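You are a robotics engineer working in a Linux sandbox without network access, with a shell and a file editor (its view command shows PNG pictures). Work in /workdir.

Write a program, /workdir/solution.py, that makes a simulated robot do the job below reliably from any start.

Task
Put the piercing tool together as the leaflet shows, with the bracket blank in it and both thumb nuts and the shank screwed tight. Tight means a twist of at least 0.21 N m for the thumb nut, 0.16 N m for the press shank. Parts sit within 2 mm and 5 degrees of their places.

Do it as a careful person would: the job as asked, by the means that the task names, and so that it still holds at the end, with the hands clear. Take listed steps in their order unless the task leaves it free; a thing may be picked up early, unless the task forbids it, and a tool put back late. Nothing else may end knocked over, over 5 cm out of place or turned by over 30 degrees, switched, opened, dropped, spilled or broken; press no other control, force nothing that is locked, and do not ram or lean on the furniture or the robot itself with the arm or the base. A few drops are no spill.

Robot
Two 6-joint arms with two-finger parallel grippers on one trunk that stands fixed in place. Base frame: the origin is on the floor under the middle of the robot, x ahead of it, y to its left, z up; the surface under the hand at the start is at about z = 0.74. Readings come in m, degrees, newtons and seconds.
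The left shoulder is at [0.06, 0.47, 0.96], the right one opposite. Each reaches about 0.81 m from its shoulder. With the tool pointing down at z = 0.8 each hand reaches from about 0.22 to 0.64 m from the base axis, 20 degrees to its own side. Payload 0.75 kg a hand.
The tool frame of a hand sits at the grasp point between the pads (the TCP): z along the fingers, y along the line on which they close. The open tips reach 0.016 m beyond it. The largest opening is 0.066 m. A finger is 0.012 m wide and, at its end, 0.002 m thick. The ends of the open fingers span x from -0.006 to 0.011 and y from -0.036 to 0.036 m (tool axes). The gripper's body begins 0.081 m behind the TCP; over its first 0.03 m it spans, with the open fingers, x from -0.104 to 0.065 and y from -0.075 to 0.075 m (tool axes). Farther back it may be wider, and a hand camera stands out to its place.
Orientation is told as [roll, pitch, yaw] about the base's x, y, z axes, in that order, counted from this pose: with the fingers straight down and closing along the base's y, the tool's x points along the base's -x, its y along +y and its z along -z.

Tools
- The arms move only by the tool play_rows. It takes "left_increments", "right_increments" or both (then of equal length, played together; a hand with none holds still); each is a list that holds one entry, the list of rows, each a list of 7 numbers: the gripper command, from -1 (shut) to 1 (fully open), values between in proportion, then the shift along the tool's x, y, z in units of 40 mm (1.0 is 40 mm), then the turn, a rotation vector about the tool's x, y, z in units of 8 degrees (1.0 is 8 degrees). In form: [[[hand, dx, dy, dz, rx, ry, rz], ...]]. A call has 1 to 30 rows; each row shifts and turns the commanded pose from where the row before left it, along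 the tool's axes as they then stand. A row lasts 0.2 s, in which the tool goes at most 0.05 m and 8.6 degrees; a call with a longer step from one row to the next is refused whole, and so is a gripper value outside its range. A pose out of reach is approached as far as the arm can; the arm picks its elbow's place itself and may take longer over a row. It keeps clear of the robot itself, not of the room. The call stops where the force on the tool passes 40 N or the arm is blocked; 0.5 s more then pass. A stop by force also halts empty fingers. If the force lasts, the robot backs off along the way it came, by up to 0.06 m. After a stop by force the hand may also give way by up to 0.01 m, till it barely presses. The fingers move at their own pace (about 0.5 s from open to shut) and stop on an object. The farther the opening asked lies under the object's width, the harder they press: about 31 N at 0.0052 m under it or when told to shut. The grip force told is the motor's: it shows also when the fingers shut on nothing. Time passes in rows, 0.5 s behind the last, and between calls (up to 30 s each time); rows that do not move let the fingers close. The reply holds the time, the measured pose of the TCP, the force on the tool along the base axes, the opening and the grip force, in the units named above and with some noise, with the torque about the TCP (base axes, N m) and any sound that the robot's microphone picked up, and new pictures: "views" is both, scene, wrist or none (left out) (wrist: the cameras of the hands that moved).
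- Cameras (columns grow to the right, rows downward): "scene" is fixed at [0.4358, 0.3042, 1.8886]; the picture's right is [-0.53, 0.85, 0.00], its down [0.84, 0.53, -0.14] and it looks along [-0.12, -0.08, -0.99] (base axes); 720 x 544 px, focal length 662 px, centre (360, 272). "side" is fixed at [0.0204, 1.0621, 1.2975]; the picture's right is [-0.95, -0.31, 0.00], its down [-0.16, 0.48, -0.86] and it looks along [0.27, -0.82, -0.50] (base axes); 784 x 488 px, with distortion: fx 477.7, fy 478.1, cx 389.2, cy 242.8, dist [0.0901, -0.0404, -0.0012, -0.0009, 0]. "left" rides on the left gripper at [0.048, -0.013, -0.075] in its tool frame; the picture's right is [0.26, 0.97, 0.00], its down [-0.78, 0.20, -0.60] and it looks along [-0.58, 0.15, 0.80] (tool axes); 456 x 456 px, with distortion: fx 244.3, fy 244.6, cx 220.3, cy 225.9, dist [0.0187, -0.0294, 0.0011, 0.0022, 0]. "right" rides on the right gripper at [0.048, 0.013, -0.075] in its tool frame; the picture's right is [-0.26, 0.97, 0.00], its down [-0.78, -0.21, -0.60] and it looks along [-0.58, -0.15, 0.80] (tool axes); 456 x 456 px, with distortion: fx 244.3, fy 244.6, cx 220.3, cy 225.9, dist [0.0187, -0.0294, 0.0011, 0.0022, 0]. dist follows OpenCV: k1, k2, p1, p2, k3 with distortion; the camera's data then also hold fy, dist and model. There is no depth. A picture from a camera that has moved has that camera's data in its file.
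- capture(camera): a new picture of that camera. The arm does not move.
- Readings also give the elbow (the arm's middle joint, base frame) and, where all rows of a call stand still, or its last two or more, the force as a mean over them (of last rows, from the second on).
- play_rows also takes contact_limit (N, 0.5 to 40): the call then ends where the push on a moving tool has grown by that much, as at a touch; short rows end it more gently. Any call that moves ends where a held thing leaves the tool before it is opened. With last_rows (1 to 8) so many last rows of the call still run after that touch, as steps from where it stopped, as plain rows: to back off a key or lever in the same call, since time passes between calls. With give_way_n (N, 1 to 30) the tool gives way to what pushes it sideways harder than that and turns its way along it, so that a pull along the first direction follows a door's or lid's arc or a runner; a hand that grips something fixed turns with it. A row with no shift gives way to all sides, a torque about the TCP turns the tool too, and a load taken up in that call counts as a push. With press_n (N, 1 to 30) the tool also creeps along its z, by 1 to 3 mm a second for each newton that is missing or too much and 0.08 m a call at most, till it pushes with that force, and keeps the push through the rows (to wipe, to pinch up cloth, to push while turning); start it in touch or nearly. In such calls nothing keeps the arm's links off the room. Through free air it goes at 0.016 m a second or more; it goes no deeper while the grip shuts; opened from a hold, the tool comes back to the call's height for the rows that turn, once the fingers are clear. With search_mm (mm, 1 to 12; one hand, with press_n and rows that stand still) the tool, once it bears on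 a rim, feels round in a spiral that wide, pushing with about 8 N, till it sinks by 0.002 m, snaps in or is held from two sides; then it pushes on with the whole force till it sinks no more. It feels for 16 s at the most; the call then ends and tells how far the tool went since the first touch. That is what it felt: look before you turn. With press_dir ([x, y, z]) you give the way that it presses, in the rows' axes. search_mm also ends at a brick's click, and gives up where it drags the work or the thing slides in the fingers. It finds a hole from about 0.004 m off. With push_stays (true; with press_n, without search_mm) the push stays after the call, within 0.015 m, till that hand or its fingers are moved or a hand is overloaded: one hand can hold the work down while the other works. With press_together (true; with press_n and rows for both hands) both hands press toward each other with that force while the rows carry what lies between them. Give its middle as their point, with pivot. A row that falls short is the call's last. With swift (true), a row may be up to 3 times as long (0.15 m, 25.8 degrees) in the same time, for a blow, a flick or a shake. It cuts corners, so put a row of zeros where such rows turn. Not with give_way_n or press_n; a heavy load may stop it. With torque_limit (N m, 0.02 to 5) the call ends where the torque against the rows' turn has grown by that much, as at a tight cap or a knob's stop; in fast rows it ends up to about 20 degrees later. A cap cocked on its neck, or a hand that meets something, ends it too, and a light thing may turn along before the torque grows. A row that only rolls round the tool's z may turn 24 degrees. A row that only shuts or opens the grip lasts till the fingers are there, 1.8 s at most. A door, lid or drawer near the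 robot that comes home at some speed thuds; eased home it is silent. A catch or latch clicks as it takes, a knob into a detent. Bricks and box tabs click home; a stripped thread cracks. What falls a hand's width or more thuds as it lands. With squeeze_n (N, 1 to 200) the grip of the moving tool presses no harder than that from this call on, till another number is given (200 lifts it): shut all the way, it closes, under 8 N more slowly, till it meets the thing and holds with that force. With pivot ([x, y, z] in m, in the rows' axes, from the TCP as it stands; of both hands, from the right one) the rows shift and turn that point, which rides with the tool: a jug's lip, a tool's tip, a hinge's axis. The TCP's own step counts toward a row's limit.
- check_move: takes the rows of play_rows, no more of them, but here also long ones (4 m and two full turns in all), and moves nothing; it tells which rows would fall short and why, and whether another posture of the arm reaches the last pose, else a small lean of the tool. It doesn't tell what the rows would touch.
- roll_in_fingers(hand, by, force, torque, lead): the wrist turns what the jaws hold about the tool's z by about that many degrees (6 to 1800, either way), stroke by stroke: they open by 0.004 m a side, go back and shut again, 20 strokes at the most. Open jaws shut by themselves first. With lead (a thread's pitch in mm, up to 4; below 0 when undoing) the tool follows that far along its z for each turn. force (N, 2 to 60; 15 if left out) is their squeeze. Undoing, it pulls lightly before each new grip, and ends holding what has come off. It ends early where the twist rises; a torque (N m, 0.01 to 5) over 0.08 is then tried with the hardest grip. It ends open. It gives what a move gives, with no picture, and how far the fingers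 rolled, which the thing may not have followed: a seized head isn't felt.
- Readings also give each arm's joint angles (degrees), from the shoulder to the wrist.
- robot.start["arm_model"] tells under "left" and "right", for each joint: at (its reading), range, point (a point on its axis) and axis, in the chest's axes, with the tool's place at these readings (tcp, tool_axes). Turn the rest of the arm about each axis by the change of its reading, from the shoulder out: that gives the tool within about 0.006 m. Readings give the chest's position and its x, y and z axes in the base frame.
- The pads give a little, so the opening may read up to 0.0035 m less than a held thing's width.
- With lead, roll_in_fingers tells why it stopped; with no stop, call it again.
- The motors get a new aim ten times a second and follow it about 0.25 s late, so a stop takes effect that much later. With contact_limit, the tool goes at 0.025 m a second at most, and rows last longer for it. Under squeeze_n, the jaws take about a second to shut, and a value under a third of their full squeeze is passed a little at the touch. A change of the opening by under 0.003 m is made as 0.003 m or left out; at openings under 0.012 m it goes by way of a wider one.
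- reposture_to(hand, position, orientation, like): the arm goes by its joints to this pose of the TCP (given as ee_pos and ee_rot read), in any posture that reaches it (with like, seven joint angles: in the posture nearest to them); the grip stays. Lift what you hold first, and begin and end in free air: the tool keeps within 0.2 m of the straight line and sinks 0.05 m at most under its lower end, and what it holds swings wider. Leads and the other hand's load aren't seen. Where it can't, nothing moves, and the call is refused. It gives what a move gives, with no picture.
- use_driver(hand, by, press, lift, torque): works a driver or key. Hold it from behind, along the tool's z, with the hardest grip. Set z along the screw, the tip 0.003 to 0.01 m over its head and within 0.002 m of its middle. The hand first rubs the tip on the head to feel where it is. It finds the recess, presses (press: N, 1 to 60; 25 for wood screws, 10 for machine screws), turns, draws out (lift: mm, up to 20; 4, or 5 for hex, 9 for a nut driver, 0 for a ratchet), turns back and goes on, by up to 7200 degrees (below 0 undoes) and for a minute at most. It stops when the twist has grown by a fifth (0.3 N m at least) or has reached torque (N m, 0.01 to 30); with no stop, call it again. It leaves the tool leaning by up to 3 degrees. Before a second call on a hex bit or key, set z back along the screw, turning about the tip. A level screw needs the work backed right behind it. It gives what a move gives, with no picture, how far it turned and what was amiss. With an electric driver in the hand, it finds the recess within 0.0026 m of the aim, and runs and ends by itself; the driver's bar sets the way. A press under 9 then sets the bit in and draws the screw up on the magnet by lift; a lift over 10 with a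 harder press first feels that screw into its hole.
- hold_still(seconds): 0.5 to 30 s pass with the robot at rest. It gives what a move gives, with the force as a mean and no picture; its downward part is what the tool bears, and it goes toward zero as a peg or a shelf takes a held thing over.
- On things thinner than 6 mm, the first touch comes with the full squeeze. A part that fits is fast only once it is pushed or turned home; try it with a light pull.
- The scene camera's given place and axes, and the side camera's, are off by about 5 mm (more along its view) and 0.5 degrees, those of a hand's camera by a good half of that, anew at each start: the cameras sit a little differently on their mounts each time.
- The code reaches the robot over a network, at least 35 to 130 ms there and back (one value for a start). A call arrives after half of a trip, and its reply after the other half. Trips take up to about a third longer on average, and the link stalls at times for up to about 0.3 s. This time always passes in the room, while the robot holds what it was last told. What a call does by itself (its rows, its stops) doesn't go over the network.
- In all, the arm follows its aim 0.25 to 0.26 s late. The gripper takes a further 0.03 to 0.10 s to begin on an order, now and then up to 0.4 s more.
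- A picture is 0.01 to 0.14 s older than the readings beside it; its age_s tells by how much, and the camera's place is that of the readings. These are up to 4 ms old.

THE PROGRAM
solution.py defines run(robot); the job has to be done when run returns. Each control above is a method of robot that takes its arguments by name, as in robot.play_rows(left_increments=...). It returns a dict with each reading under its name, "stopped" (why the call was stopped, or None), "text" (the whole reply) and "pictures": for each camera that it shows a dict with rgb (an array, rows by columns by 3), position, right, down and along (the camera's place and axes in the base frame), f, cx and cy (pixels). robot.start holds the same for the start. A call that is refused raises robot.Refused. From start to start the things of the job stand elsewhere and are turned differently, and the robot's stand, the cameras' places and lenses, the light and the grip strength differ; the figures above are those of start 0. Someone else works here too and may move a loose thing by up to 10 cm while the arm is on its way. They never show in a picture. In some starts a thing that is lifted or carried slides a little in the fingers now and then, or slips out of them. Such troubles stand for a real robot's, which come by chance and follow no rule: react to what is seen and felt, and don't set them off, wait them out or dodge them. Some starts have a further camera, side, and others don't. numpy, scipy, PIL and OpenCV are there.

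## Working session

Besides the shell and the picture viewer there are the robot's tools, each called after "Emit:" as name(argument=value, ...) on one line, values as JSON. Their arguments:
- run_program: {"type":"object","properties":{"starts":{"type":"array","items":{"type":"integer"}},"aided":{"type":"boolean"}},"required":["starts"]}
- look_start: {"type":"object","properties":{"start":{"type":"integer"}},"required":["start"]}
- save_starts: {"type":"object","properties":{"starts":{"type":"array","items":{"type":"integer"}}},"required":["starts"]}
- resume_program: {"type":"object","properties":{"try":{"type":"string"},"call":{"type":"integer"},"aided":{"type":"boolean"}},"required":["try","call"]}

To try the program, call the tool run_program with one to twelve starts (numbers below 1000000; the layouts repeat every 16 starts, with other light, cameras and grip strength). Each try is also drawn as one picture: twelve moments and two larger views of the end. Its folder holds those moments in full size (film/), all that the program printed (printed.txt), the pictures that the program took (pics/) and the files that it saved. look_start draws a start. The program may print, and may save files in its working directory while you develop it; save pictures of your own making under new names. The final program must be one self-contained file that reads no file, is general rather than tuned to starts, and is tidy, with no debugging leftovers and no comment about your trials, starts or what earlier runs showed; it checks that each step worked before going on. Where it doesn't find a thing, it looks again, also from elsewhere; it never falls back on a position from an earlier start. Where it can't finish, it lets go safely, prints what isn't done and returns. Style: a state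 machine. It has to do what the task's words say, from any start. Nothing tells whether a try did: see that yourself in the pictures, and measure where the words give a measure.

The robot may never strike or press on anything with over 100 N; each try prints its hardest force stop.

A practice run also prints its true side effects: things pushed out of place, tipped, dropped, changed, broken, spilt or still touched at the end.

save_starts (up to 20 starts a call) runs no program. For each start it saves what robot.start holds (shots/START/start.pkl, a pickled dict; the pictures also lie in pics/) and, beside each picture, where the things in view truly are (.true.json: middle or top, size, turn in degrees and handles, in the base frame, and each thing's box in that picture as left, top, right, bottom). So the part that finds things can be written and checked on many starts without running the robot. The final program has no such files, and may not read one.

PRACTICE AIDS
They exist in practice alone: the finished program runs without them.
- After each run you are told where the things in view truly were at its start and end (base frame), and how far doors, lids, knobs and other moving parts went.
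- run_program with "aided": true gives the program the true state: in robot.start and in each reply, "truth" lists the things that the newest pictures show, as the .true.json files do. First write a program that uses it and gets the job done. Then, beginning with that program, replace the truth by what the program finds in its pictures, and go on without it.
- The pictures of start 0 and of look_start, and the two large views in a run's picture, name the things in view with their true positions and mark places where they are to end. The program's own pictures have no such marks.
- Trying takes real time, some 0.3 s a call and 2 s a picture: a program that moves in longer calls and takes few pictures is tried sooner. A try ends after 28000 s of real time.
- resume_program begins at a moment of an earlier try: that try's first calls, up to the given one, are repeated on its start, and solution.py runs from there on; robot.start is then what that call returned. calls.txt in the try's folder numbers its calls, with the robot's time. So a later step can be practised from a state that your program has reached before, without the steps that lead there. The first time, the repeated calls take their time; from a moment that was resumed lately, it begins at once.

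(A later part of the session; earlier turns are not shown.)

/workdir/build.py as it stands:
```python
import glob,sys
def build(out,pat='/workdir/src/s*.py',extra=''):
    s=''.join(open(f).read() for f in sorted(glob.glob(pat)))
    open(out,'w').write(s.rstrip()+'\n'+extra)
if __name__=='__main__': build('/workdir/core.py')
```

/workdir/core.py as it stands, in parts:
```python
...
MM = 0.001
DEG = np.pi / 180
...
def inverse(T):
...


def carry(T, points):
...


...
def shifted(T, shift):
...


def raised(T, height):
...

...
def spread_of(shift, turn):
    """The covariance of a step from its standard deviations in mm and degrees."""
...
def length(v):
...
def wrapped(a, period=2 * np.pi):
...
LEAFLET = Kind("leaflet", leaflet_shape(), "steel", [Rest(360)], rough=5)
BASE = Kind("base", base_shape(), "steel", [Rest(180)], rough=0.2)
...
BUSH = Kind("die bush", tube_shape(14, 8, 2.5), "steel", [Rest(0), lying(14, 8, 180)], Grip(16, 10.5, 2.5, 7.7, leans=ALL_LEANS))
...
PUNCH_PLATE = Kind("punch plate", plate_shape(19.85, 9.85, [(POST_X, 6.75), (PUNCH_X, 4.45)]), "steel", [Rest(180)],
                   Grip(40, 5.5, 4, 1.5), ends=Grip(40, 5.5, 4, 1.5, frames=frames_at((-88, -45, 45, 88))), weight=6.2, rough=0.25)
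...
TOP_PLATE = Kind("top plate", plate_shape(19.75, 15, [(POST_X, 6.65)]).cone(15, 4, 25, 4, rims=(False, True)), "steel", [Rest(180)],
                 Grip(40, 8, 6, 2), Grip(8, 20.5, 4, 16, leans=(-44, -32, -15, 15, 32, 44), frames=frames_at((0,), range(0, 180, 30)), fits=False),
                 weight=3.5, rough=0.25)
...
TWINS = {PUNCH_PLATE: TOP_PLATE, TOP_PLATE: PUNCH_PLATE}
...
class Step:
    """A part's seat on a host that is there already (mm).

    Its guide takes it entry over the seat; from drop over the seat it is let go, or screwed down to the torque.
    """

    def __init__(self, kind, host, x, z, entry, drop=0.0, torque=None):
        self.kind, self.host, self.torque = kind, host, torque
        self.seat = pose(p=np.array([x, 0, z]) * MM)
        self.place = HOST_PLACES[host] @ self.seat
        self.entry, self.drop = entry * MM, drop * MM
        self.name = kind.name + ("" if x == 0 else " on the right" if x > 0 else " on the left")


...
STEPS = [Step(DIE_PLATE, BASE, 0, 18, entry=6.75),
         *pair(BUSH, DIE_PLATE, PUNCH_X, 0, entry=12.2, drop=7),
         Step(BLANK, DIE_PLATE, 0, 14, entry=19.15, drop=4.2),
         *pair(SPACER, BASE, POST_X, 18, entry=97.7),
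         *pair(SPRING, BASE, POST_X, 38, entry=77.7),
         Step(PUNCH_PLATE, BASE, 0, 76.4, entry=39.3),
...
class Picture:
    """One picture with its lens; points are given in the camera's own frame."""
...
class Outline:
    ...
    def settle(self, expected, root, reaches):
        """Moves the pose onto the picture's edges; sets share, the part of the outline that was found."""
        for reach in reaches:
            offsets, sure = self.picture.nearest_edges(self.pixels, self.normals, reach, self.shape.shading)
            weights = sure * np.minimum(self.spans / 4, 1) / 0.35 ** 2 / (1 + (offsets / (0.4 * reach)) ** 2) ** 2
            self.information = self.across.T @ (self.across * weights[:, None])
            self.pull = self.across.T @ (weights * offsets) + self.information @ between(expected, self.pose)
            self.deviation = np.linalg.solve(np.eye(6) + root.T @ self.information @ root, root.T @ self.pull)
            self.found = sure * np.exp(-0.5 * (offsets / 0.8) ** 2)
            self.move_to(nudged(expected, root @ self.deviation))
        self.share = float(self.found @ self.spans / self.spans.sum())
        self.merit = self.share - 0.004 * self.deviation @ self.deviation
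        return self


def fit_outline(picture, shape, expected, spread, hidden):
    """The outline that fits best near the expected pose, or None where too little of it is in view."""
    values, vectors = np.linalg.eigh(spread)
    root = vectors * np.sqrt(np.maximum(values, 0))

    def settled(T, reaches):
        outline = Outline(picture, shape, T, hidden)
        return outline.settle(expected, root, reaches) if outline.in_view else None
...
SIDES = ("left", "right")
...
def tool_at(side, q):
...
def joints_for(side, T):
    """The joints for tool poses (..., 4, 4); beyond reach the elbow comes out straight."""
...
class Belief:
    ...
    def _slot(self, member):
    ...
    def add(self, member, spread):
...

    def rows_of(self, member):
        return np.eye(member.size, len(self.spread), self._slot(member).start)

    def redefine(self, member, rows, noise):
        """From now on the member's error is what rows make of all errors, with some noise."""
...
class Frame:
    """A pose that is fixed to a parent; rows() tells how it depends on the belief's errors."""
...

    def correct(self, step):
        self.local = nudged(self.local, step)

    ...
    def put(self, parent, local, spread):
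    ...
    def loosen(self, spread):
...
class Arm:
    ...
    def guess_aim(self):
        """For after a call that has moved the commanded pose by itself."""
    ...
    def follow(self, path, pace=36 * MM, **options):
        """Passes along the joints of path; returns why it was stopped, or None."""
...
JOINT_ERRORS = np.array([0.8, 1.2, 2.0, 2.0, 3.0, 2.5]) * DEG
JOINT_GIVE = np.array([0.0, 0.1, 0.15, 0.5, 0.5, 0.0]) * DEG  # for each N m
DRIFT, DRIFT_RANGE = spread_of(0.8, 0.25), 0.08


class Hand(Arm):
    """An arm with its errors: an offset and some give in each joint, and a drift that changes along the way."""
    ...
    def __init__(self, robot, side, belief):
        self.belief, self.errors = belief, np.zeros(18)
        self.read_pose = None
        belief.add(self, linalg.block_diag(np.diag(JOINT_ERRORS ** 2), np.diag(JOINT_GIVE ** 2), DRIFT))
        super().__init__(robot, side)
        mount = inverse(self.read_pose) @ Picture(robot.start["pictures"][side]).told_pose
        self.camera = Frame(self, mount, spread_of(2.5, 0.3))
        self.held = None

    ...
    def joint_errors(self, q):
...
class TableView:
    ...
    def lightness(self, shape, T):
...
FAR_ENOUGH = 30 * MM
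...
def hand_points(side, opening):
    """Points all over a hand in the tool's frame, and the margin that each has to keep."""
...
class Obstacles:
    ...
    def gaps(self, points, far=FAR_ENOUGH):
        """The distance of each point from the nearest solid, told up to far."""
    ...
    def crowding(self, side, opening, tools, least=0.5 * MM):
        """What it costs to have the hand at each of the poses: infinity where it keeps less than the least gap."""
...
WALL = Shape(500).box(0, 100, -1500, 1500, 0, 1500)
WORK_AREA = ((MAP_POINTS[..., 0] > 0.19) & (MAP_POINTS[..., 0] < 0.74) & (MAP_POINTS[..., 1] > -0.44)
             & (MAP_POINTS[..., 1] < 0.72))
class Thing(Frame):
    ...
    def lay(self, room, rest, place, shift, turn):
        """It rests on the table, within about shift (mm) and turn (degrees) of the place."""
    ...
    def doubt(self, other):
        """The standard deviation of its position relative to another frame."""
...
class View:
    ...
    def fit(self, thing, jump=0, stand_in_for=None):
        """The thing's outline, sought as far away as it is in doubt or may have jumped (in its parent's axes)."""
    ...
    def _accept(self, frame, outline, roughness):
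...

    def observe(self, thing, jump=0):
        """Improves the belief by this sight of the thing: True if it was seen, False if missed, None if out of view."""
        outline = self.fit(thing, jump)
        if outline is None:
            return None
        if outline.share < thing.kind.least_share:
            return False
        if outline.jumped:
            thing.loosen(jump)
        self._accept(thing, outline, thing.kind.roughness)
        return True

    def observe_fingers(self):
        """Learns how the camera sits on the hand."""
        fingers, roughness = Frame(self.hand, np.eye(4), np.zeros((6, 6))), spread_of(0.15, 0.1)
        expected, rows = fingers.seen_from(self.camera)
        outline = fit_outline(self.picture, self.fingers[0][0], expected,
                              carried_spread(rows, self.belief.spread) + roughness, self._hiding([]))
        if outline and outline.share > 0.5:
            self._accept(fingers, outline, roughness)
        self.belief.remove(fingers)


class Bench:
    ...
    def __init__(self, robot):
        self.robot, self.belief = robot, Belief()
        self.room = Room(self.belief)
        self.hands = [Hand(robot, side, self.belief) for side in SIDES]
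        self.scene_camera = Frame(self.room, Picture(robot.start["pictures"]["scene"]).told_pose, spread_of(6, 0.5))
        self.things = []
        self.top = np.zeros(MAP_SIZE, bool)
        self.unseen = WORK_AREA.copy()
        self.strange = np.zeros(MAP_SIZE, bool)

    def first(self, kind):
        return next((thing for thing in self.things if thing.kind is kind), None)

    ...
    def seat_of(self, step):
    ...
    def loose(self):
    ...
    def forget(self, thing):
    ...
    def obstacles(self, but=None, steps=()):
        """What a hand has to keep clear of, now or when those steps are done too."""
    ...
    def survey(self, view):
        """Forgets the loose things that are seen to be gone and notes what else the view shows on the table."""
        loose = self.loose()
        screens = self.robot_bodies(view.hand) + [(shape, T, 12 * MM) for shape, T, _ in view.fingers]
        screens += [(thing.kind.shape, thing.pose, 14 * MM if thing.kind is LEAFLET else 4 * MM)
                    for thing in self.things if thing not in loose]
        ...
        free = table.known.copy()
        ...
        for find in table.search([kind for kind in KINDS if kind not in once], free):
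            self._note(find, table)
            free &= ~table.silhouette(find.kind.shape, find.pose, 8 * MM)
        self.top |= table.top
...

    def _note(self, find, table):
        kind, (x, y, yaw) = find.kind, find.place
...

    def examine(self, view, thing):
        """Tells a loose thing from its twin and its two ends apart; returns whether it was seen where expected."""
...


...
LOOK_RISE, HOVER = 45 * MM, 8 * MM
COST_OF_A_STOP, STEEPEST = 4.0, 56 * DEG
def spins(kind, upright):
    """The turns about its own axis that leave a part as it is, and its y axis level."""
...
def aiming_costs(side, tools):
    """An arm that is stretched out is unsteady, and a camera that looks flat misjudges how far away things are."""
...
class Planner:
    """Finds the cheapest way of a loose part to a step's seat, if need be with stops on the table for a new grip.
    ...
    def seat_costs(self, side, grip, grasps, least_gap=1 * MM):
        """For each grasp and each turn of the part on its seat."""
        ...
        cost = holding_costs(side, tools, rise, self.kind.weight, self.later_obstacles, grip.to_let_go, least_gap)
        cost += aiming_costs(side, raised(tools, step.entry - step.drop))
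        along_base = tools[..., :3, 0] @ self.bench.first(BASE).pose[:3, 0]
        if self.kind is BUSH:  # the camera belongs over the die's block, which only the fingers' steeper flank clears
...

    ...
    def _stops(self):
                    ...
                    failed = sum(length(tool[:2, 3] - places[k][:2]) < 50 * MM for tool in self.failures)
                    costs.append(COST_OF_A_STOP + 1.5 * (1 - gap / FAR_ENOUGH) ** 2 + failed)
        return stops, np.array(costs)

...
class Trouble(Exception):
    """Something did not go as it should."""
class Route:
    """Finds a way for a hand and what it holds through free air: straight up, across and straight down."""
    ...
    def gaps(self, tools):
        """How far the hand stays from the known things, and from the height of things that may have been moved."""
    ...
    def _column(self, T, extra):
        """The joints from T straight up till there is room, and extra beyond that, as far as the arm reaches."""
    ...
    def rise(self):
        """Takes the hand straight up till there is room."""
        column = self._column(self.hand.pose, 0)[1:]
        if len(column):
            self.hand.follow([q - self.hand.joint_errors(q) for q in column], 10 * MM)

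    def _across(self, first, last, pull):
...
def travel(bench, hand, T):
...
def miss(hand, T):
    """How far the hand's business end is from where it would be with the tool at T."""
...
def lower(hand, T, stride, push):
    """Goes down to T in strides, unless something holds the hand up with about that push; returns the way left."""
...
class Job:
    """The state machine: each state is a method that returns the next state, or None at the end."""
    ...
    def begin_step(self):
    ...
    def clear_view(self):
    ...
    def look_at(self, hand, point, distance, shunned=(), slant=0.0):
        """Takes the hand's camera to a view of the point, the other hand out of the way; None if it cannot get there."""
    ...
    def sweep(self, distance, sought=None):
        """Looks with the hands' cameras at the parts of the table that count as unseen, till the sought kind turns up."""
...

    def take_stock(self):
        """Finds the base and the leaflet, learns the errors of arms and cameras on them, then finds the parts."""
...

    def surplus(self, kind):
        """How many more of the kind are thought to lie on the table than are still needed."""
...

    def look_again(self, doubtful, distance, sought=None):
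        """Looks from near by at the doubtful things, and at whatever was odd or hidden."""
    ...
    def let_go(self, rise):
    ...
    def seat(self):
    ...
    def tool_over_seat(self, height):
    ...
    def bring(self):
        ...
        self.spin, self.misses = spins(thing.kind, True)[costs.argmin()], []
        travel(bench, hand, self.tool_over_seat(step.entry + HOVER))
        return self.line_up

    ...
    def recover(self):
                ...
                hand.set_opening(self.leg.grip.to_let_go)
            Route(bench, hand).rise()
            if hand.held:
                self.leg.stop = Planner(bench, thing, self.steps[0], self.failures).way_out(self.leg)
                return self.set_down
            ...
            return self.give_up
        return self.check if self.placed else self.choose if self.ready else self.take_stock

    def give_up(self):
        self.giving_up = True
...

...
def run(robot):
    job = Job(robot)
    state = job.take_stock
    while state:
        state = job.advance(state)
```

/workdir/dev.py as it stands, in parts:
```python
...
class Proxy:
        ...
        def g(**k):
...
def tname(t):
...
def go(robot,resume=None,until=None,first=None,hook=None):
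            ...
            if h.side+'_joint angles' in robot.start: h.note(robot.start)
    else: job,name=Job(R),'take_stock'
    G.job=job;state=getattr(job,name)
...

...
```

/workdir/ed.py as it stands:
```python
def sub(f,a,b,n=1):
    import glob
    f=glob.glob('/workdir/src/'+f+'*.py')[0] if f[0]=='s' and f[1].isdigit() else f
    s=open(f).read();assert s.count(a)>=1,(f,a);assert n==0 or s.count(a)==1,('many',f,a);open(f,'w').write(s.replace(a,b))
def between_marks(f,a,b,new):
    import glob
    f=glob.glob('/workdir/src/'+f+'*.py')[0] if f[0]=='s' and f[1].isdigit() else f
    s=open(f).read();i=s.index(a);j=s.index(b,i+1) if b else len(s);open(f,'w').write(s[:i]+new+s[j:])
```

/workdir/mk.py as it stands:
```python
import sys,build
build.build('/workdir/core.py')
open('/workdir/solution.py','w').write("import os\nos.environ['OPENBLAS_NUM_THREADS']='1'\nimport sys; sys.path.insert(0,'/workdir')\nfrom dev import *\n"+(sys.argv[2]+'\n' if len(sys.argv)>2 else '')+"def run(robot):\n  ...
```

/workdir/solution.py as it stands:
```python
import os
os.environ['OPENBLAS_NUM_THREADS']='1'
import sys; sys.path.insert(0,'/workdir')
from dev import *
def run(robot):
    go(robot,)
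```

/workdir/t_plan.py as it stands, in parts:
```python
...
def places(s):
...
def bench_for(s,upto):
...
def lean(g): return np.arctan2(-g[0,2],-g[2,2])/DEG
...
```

```bash
cd /workdir && python - <<'E'
from ed import *
sub('s35','''        self.merit = self.share - 0.004 * self.deviation @ self.deviation
        return self
''','''        self.merit = self.share - 0.004 * self.deviation @ self.deviation
        return self

    @property
    def explained(self):
        """About how many pixels of the picture's edges it accounts for; edges that fall together count once."""
        mask, half = np.zeros((self.picture.height, self.picture.width), np.uint8), self.normals[:, ::-1] * [0.5, -0.5] * self.spans[:, None]
        strokes = np.stack([self.pixels - half, self.pixels + half], 1)[self.found > 0.4]
        cv2.polylines(mask, np.round(16 * strokes).astype(np.int32), False, 1, 3, cv2.LINE_8, 4)
        return mask.sum() / 5
''')
between_marks('s60','    def observe(self, thing, jump=0):','    def observe_fingers','''    def observe(self, thing, jump=0, least_share=0.0):
        """Improves the belief by this sight of the thing: True if it was seen, False if missed, None if out of view."""
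        outline, least_share = self.fit(thing, jump), max(least_share, thing.kind.least_share)
        if outline is None:
            return None
        if outline.share < least_share:
            return False
        if outline.jumped:
            unmoved = self.fit(thing)
            if unmoved and unmoved.share >= least_share and unmoved.explained > outline.explained - 8:
                outline = unmoved
            else:
                thing.loosen(jump)
        self._accept(thing, outline, thing.kind.roughness)
        return True

''')
# wide prior for finds of the base and the leaflet
sub('s60','''            self._note(find, table)
''','''            self._note(find, table, view)
''')
between_marks('s60','    def _note(self, find, table):','    def examine','''    def _note(self, find, table, view):
        kind, (x, y, yaw) = find.kind, find.place
        if kind in TWINS:
            kind = TOP_PLATE if table.lightness(kind.shape, find.pose) > 0.18 else PUNCH_PLATE
        if kind is BASE:
            yaw = wrapped(yaw + 90 * DEG, np.pi) - 90 * DEG
        turn = np.clip(2.5 * MM / kind.shape.radius / DEG, 2, 7)
        thing = Thing(self.room, kind, kind.rests[find.kind.rests.index(find.rest)], (x, y, yaw), 3.5, turn)
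        self.things.append(thing)
        if kind in (BASE, LEAFLET):  # these are found while the cameras' errors are still unknown
            shift = np.hypot(8, thing.doubt(view.camera) / MM)
            thing.lay(self.room, thing.rest, thing.place, shift, shift / 6)
            if kind is BASE and not view.observe(thing, least_share=PLAINLY_SEEN):
                self.forget(thing)

''')
sub('s60','WORK_AREA = ((','PLAINLY_SEEN = 0.66  # of an outline\nWORK_AREA = ((')
sub('s60','''        self.hands = [Hand(robot, side, self.belief) for side in SIDES]
        self.scene_camera = Frame(self.room, Picture(robot.start["pictures"]["scene"]).told_pose, spread_of(6, 0.5))
        self.things = []
''','''        self.hands = [Hand(robot, side, self.belief) for side in SIDES]
        self.scene_camera = Frame(self.room, Picture(robot.start["pictures"]["scene"]).told_pose, spread_of(6, 0.5))
        self.cameras = [(camera, camera.local, self.belief.spread_of(camera)) for camera in [self.scene_camera] + [hand.camera for hand in self.hands]]
        self.things = []
''')
sub('s60','''    def first(self, kind):''','''    def start_afresh(self):
        """Drops all that was believed about the things and about the errors of arms and cameras."""
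        for thing in list(self.things):
            self.forget(thing)
        for hand in self.hands:
            hand.unlearn()
        for camera, mount, spread in self.cameras:
            camera.put(camera.parent, mount, spread)
        self.unseen = WORK_AREA.copy()

    def first(self, kind):''')
sub('s44','''    def rows_of(self, member):''','''    def spread_of(self, member):
        return self.spread[self._slot(member), self._slot(member)].copy()

    def rows_of(self, member):''')
sub('s47','''DRIFT, DRIFT_RANGE = spread_of(0.8, 0.25), 0.08
''','''DRIFT, DRIFT_RANGE = spread_of(0.8, 0.25), 0.08
ARM_ERRORS = linalg.block_diag(np.diag(JOINT_ERRORS ** 2), np.diag(JOINT_GIVE ** 2), DRIFT)
''')
sub('s47','belief.add(self, linalg.block_diag(np.diag(JOINT_ERRORS ** 2), np.diag(JOINT_GIVE ** 2), DRIFT))','belief.add(self, ARM_ERRORS)')
sub('s47','''    def correct(self, step):''','''    def unlearn(self):
        self.belief.redefine(self, 0 * self.belief.rows_of(self), ARM_ERRORS)
        self.correct(-self.errors)

    def correct(self, step):''')
between_marks('s80','    def take_stock(self):','    def surplus','''    def find_base(self):
        """Finds the base and the leaflet: from above if the arms do not hide them, else with the hands' cameras."""
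        bench = self.bench
        bench.start_afresh()
        for look in (bench.look_from_above, self.clear_view):
            bench.survey(look())
        for kind in (LEAFLET, BASE):
            if not bench.first(kind):
                bench.unseen = WORK_AREA.copy()
                self.sweep((0.4, 0.33, 0.46)[self.tries % 3], kind)
        if not bench.first(BASE):
            raise Trouble("the base is not in sight")
        return self.calibrate

    def calibrate(self):
        """Learns the errors of the arms and their cameras from several sights of the base."""
        bench, base = self.bench, self.bench.first(BASE)
        for hand in reversed(bench.hands):
            poses, sights = [], 0
            for distance in (0.3, 0.26, 0.22, 0.28, 0.24):
                view = sights < 3 and self.look_at(hand, base.middle, distance + 0.015 * (self.tries % 3), poses)
                if view:
                    poses.append(hand.pose)
                    view.observe_fingers()
                    if view.observe(base, least_share=PLAINLY_SEEN):
                        sights += 1
                        if bench.first(LEAFLET):
                            view.observe(bench.first(LEAFLET))
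            if sights < 2:
                raise Trouble("the " + hand.side + " camera does not see the base where it should")
        return self.take_stock

    def take_stock(self):
        bench = self.bench
        view = self.clear_view()
        view.observe(bench.first(BASE))
        for thing in bench.loose():
            bench.forget(thing)
        bench.survey(view)
        self.sweep(0.3)
        if any(self.surplus(step.kind) < 0 for step in self.steps if step.kind not in TWINS):
            self.look_again([thing for thing in bench.loose() if self.surplus(thing.kind) > 0 and thing.kind.shape.radius < 40 * MM], 0.22)
        self.ready = True
        self.begin_step()
        return self.choose

''')
sub('s80','self.choose if self.ready else self.take_stock','self.choose if self.ready else self.find_base')
sub('s80','    state = job.take_stock\n','    state = job.find_base\n')
sub('dev.py',"Job(R),'take_stock'","Job(R),'find_base'")
# closed fingers at the seat, bush comes in from beside
sub('s65','''        cost += aiming_costs(side, raised(tools, step.entry - step.drop))
''','''        entering, possible = raised(tools, step.entry - step.drop), np.isfinite(cost)
        cost += aiming_costs(side, entering)
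        if self.kind is BUSH and possible.any():  # a post stands between the shut fingers
            cost[possible] += self.later_obstacles.crowding(side, grip.width, entering[possible], least_gap)
''')
sub('s27','''    Its guide takes it entry over the seat; from drop over the seat it is let go, or screwed down to the torque.
    """

    def __init__(self, kind, host, x, z, entry, drop=0.0, torque=None):''','''    Its guide takes it entry over the seat; from drop over the seat it is let go, or screwed down to the torque.
    It comes down so far outside the seat, where something stands close by on the inside.
    """

    def __init__(self, kind, host, x, z, entry, drop=0.0, torque=None, outside=0.0):''')
sub('s27','''        self.entry, self.drop = entry * MM, drop * MM
''','''        self.entry, self.drop, self.outside = entry * MM, drop * MM, np.sign(x) * outside * MM
''')
sub('s27','entry=12.2, drop=7)','entry=12.2, drop=7, outside=5)')
sub('s80','''        travel(bench, hand, self.tool_over_seat(step.entry + HOVER))
''','''        travel(bench, hand, shifted(self.tool_over_seat(step.entry + HOVER), step.outside * self.seat[:3, 0]))
''')
E
python build.py; cat t_all.py; cat t_plan.py | head -50
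```

```text
from t_plan import *
for s in map(int,sys.argv[1:]):
    out=[];b0=bench_for(s,0);t0=time.process_time()
    f=lambda t,l:tname(t)+(':%.0f'%l.cost+'s'*bool(l.stop)+'k'*bool(l.skew)+'o'*(l.grip is not t.kind.grip) if l else ':NONE')
    for i in (0,1,3,4,6,8,9,11,12,14):
        b=bench_for(s,i);st=STEPS[i]
        for t in b.loose():
            if t.kind is st.kind:
                l=Planner(b,t,st).first_leg()
                if l is None or l.cost>17.5 or l.grip is not t.kind.grip: out.append(f(t,l))
        for t in b0.loose():
            if t.kind is st.kind and i:
                l=Planner(b0,t,st,(),STEPS[:i]).early_leg()
                if l: out.append('EARLY '+f(t,l))
    print(s,'%.0fs'%(time.process_time()-t0),' '.join(out),flush=True)
import build; build.build('core.py')
from dev import *
import json
from t_find import truth
G.log=open('/dev/null','w')
def places(s):
    f=f'v/places{s}.pk'
    if not os.path.exists(f):
        for s2 in (s,s+16,s+32):
            if not os.path.exists(f'shots/{s2}'): continue
            d=pickle.load(open(f'shots/{s2}/start.pkl','rb'));r=FakeRobot();r.start=d
            b=Bench(r);P=Picture(d['pictures']['scene']);b.survey(View(b,b.scene_camera,P))
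            if b.first(BASE): break
        pickle.dump(([(t.kind.name,t.kind.rests.index(t.rest),t.place) for t in b.things],MAP_POINTS[b.top][:,0].max()),open(f,'wb'))
    return pickle.load(open(f,'rb'))
def bench_for(s,upto):
    d=pickle.load(open(f'shots/{s}/start.pkl','rb'));r=FakeRobot();r.start=d
    b=Bench(r);F,far=places(s);K={k.name:k for k in KINDS}
    for n,r,p in F:
        if n in('base','wooden block'): b.things.append(Thing(b.room,K[n],K[n].rests[r],p,1,1))
    L=[x['centre'] for x in truth(s) if x['name']=='leaflet']
    if s in(6,14): b.things=[t for t in b.things if t.kind is not BASE]
    if not b.first(BASE): b.things.append(Thing(b.room,BASE,BASE.rests[0],(L[0][0]-.21,L[0][1]+.02*(s==6),-90*DEG),1,1))
    for x in truth(s):
        k=K[x['name']];r=k.rests[x['tilt']>45];yaw=x['yaw']*DEG
        b.things.append(Thing(b.room,k,r,(*x['centre'][:2],yaw-90*DEG*(k is PUNCH)+np.pi*(k is SHANK)),1,1))
    b.unseen[:]=False;b.top|=WORK_AREA&(MAP_POINTS[...,0]<far)
    base=b.first(BASE)
    if base is None: return None
    for st in STEPS[:upto]:
        c=[t for t in b.loose() if t.kind is st.kind]
        t=c[0] if c else Thing(b.room,st.kind,st.kind.rests[0],(0,0,0),1,1)
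        if not c: b.things.append(t)
        t.put(base,inverse(base.pose)@b.fitted(st.host).pose@st.seat,spread_of(.3,.3))
    return b
YO=0
def lean(g): return np.arctan2(-g[0,2],-g[2,2])/DEG
if __name__=='__main__':
  for s in map(int,sys.argv[1:]):
    b=bench_for(s,9);out=[]
    for t in b.loose():
        if t.kind is PUNCH:
                p=Planner(b,t,STEPS[9]);L=np.array([lean(g) for g in p.grasps]);sc=np.array([p.seat_costs(h,p.grasps).min(1) for h in SIDES]);tk=np.array([p._taking_costs(h).min(1) for h in SIDES])
                f=lambda m:'%4.1f'%((sc+tk)[:,m].min())
                out.append(f'{tname(t)[6:]} side {f(L<-46)} end {f(L>25)}')
    print(s,np.round(b.first(BASE).place[:2],2)*1e3,'|'.join(out),'|| seat L R',sc[:,L==L[np.abs(L+50).argmin()]].T,sc[:,L>45].min(1))
```

```bash
cd /workdir && cat > t_x.py <<'E'
from t_plan import *
for s in range(16):
    b=bench_for(s,1);t=[t for t in b.loose() if t.kind is BUSH][0];o='%d base %s'%(s,tname(b.first(BASE))[4:])
    for i in(1,2):
        p=Planner(b,t,STEPS[i]);g=BUSH.grip;r=[]
        for side in SIDES:
            c=p.seat_costs(side,g,g.tools);k,j=np.unravel_index(c.argmin(),c.shape);T=raised(b.seat_of(STEPS[i])@spins(BUSH,True)[j]@g.tools[k],STEPS[i].entry)
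            X=inverse(b.first(BASE).pose)@T;pts=hand_points(side,g.width)[0]
            r.append((c.min(),'%s %.1f lean %.0f yaw %.0f q3 %.0f gap %.1f'%(side[0],c.min(),lean(g.tools[k]),np.arctan2(X[0,1],abs(X[1,1]))/DEG,joints_for(side,T)[2]/DEG,p.obstacles.gaps(carry(T,pts)[None]).min()*1e3)))
        o+=' | '+min(r)[1]
    print(o)
E
python t_x.py
```

```text
0 base (386,150,-89) | l 2.2 lean 3 yaw -0 q3 81 gap 3.1 | l 2.2 lean 3 yaw -0 q3 103 gap 3.1
1 base (399,165,-89) | l 2.2 lean 3 yaw -0 q3 81 gap 3.1 | l 2.2 lean 3 yaw -0 q3 103 gap 3.1
2 base (537,-0,-91) | r 7.0 lean 20 yaw 0 q3 36 gap 4.2 | l 7.7 lean 20 yaw -0 q3 33 gap 4.2
3 base (432,117,-91) | l 2.4 lean 3 yaw 0 q3 59 gap 3.1 | l 2.2 lean 3 yaw -0 q3 87 gap 3.1
4 base (475,203,-91) | l 2.3 lean 3 yaw 0 q3 71 gap 3.1 | l 2.2 lean 3 yaw -0 q3 90 gap 3.1
5 base (483,146,-89) | l 2.5 lean -0 yaw -0 q3 55 gap 2.6 | l 2.2 lean 3 yaw -0 q3 80 gap 3.1
6 base (430,97,-90) | l 2.5 lean -0 yaw 0 q3 57 gap 2.6 | l 2.2 lean 3 yaw -0 q3 84 gap 3.1
7 base (483,156,-91) | l 2.4 lean -0 yaw 0 q3 59 gap 2.6 | l 2.2 lean 3 yaw -0 q3 81 gap 3.1
8 base (433,97,-89) | l 2.5 lean -0 yaw -0 q3 55 gap 2.6 | l 2.2 lean 3 yaw -0 q3 83 gap 3.1
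9 base (436,97,-91) | l 2.5 lean -0 yaw 0 q3 55 gap 2.6 | l 2.2 lean 3 yaw -0 q3 82 gap 3.1
10 base (376,47,-90) | r 2.4 lean 6 yaw 0 q3 60 gap 3.6 | l 2.2 lean 3 yaw -0 q3 85 gap 3.1
11 base (490,156,-91) | l 2.5 lean -0 yaw 0 q3 56 gap 2.6 | l 2.2 lean 3 yaw -0 q3 79 gap 3.1
12 base (373,159,-91) | l 2.2 lean 3 yaw 0 q3 86 gap 3.1 | l 2.2 lean 3 yaw -0 q3 107 gap 3.1
13 base (406,52,-90) | r 2.6 lean 6 yaw 0 q3 49 gap 3.6 | l 2.2 lean 3 yaw -0 q3 79 gap 3.1
14 base (456,-15,-90) | r 2.4 lean 6 yaw 0 q3 58 gap 3.6 | l 2.7 lean 6 yaw -0 q3 47 gap 3.6
15 base (436,173,-91) | l 2.2 lean 3 yaw 0 q3 74 gap 3.1 | l 2.2 lean 3 yaw -0 q3 96 gap 3.1
```

```bash
cd /workdir && python - <<'E'
from ed import *
sub('s70','''        """Takes the hand straight up till there is room."""
        column = self._column(self.hand.pose, 0)[1:]
        if len(column):
            self.hand.follow([q - self.hand.joint_errors(q) for q in column], 10 * MM)
''','''        """Takes the hand straight up till there is room; returns whether it got there."""
        hand, column = self.hand, self._column(self.hand.pose, 0)
        if len(column) > 1:
            hand.follow([q - hand.joint_errors(q) for q in column[1:]], 10 * MM)
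        return miss(hand, tool_at(hand.side, column[-1]))[2] < 14 * MM
''')
sub('s80','''            Route(bench, hand).rise()
            if hand.held:
''','''            if not Route(bench, hand).rise() and hand.held:
                return self.leave_here
            if hand.held:
''')
sub('s80','''    def give_up(self):''','''    def leave_here(self):
        """Lowers a part that the arm cannot raise till it rests, and lets go of it."""
        hand, thing = self.leg.hand, self.leg.thing
        height = carry(thing.pose, thing.kind.shape.corners)[:, 2].min() - TABLE
        hand.guess_aim()
        hand.bias = np.zeros(6)
        lower(hand, raised(hand.pose, -height - 5 * MM), 6 * MM, thing.kind.weight + 3)
        if length((thing.pose - self.seat)[:2, 3]) < 15 * MM:
            return self.release
        thing.lay(self.bench.room, thing.rest, thing.place, 6, 8)
        self.let_go(35 * MM)
        return self.give_up if self.giving_up else self.choose

    def give_up(self):''')
E
grep -n "aim_known" src/*.py | cut -c1-150
```

```text
src/s45_arm.py:23:        self.aim, self.aim_known = self.joints, False
src/s45_arm.py:48:        self.aim, self.aim_known = self._aim_for(self.joints, 0), False
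src/s45_arm.py:56:        self.bias, self.aim_known = np.zeros(6), True
src/s70_moves.py:156:    if not hand.aim_known:
```

```bash
cd /workdir && python - <<'E'
from ed import *
sub('s80','''        hand.guess_aim()
        hand.bias = np.zeros(6)
        lower(hand, raised(hand.pose, -height''','''        hand.bias = np.zeros(6)
        lower(hand, raised(hand.pose, -height''')
sub('s65','''                    costs.append(COST_OF_A_STOP + 1.5 * (1 - gap / FAR_ENOUGH) ** 2 + failed)''','''                    by_trunk = max(0.0, 0.29 - places[k][0]) / 0.04
                    costs.append(COST_OF_A_STOP + 1.5 * (1 - gap / FAR_ENOUGH) ** 2 + by_trunk + failed)''')
E
python mk.py; cat sm.py | head -40; rm -rf runs/023_* runs/025*; df -h /workdir | tail -1
```

```text
"""summary of runs: sm.py 024"""
import sys,re,glob
for d in sorted(glob.glob(f'/workdir/runs/{sys.argv[1]}_*'),key=lambda d:int(re.findall(r'start(\d+)',d)[0])):
    out=[];L=open(d+'/log.txt').read()
    for n,l in re.findall(r'\[(\d+) \d+s\] ((?:DONE|PRINT|EXC).*)',L):
        for x,y in (('piercing ',''),('thumb ',''),('brass ',''),('press ',''),('bracket ',''),('die bush','bush'),('die spring','spring'),(' on the right',' R'),(' on the left',' L')): l=l.replace(x,y)
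        m=re.match(r'DONE (.*) tries (\d+) misses (\d+) strokes (\d+)',l)
        if m:
            t,k,s=map(int,m.groups()[1:])
            if t>1+any(w in m[1] for w in('punch R','punch L','top','shank')) or k or s>11: out.append(f'{n} {m[1]} t{t} m{k}'+f' s{s}'*bool(s))
        else: out.append(n+' '+l[6:].replace('Trouble: ','!').replace('the ','')[:24 if 'Not done' in l or 'together' in l else 70])
    print(d.split('_')[-1],' | '.join(out))
/dev/vda        252G  4.6G   77G   6% /
```

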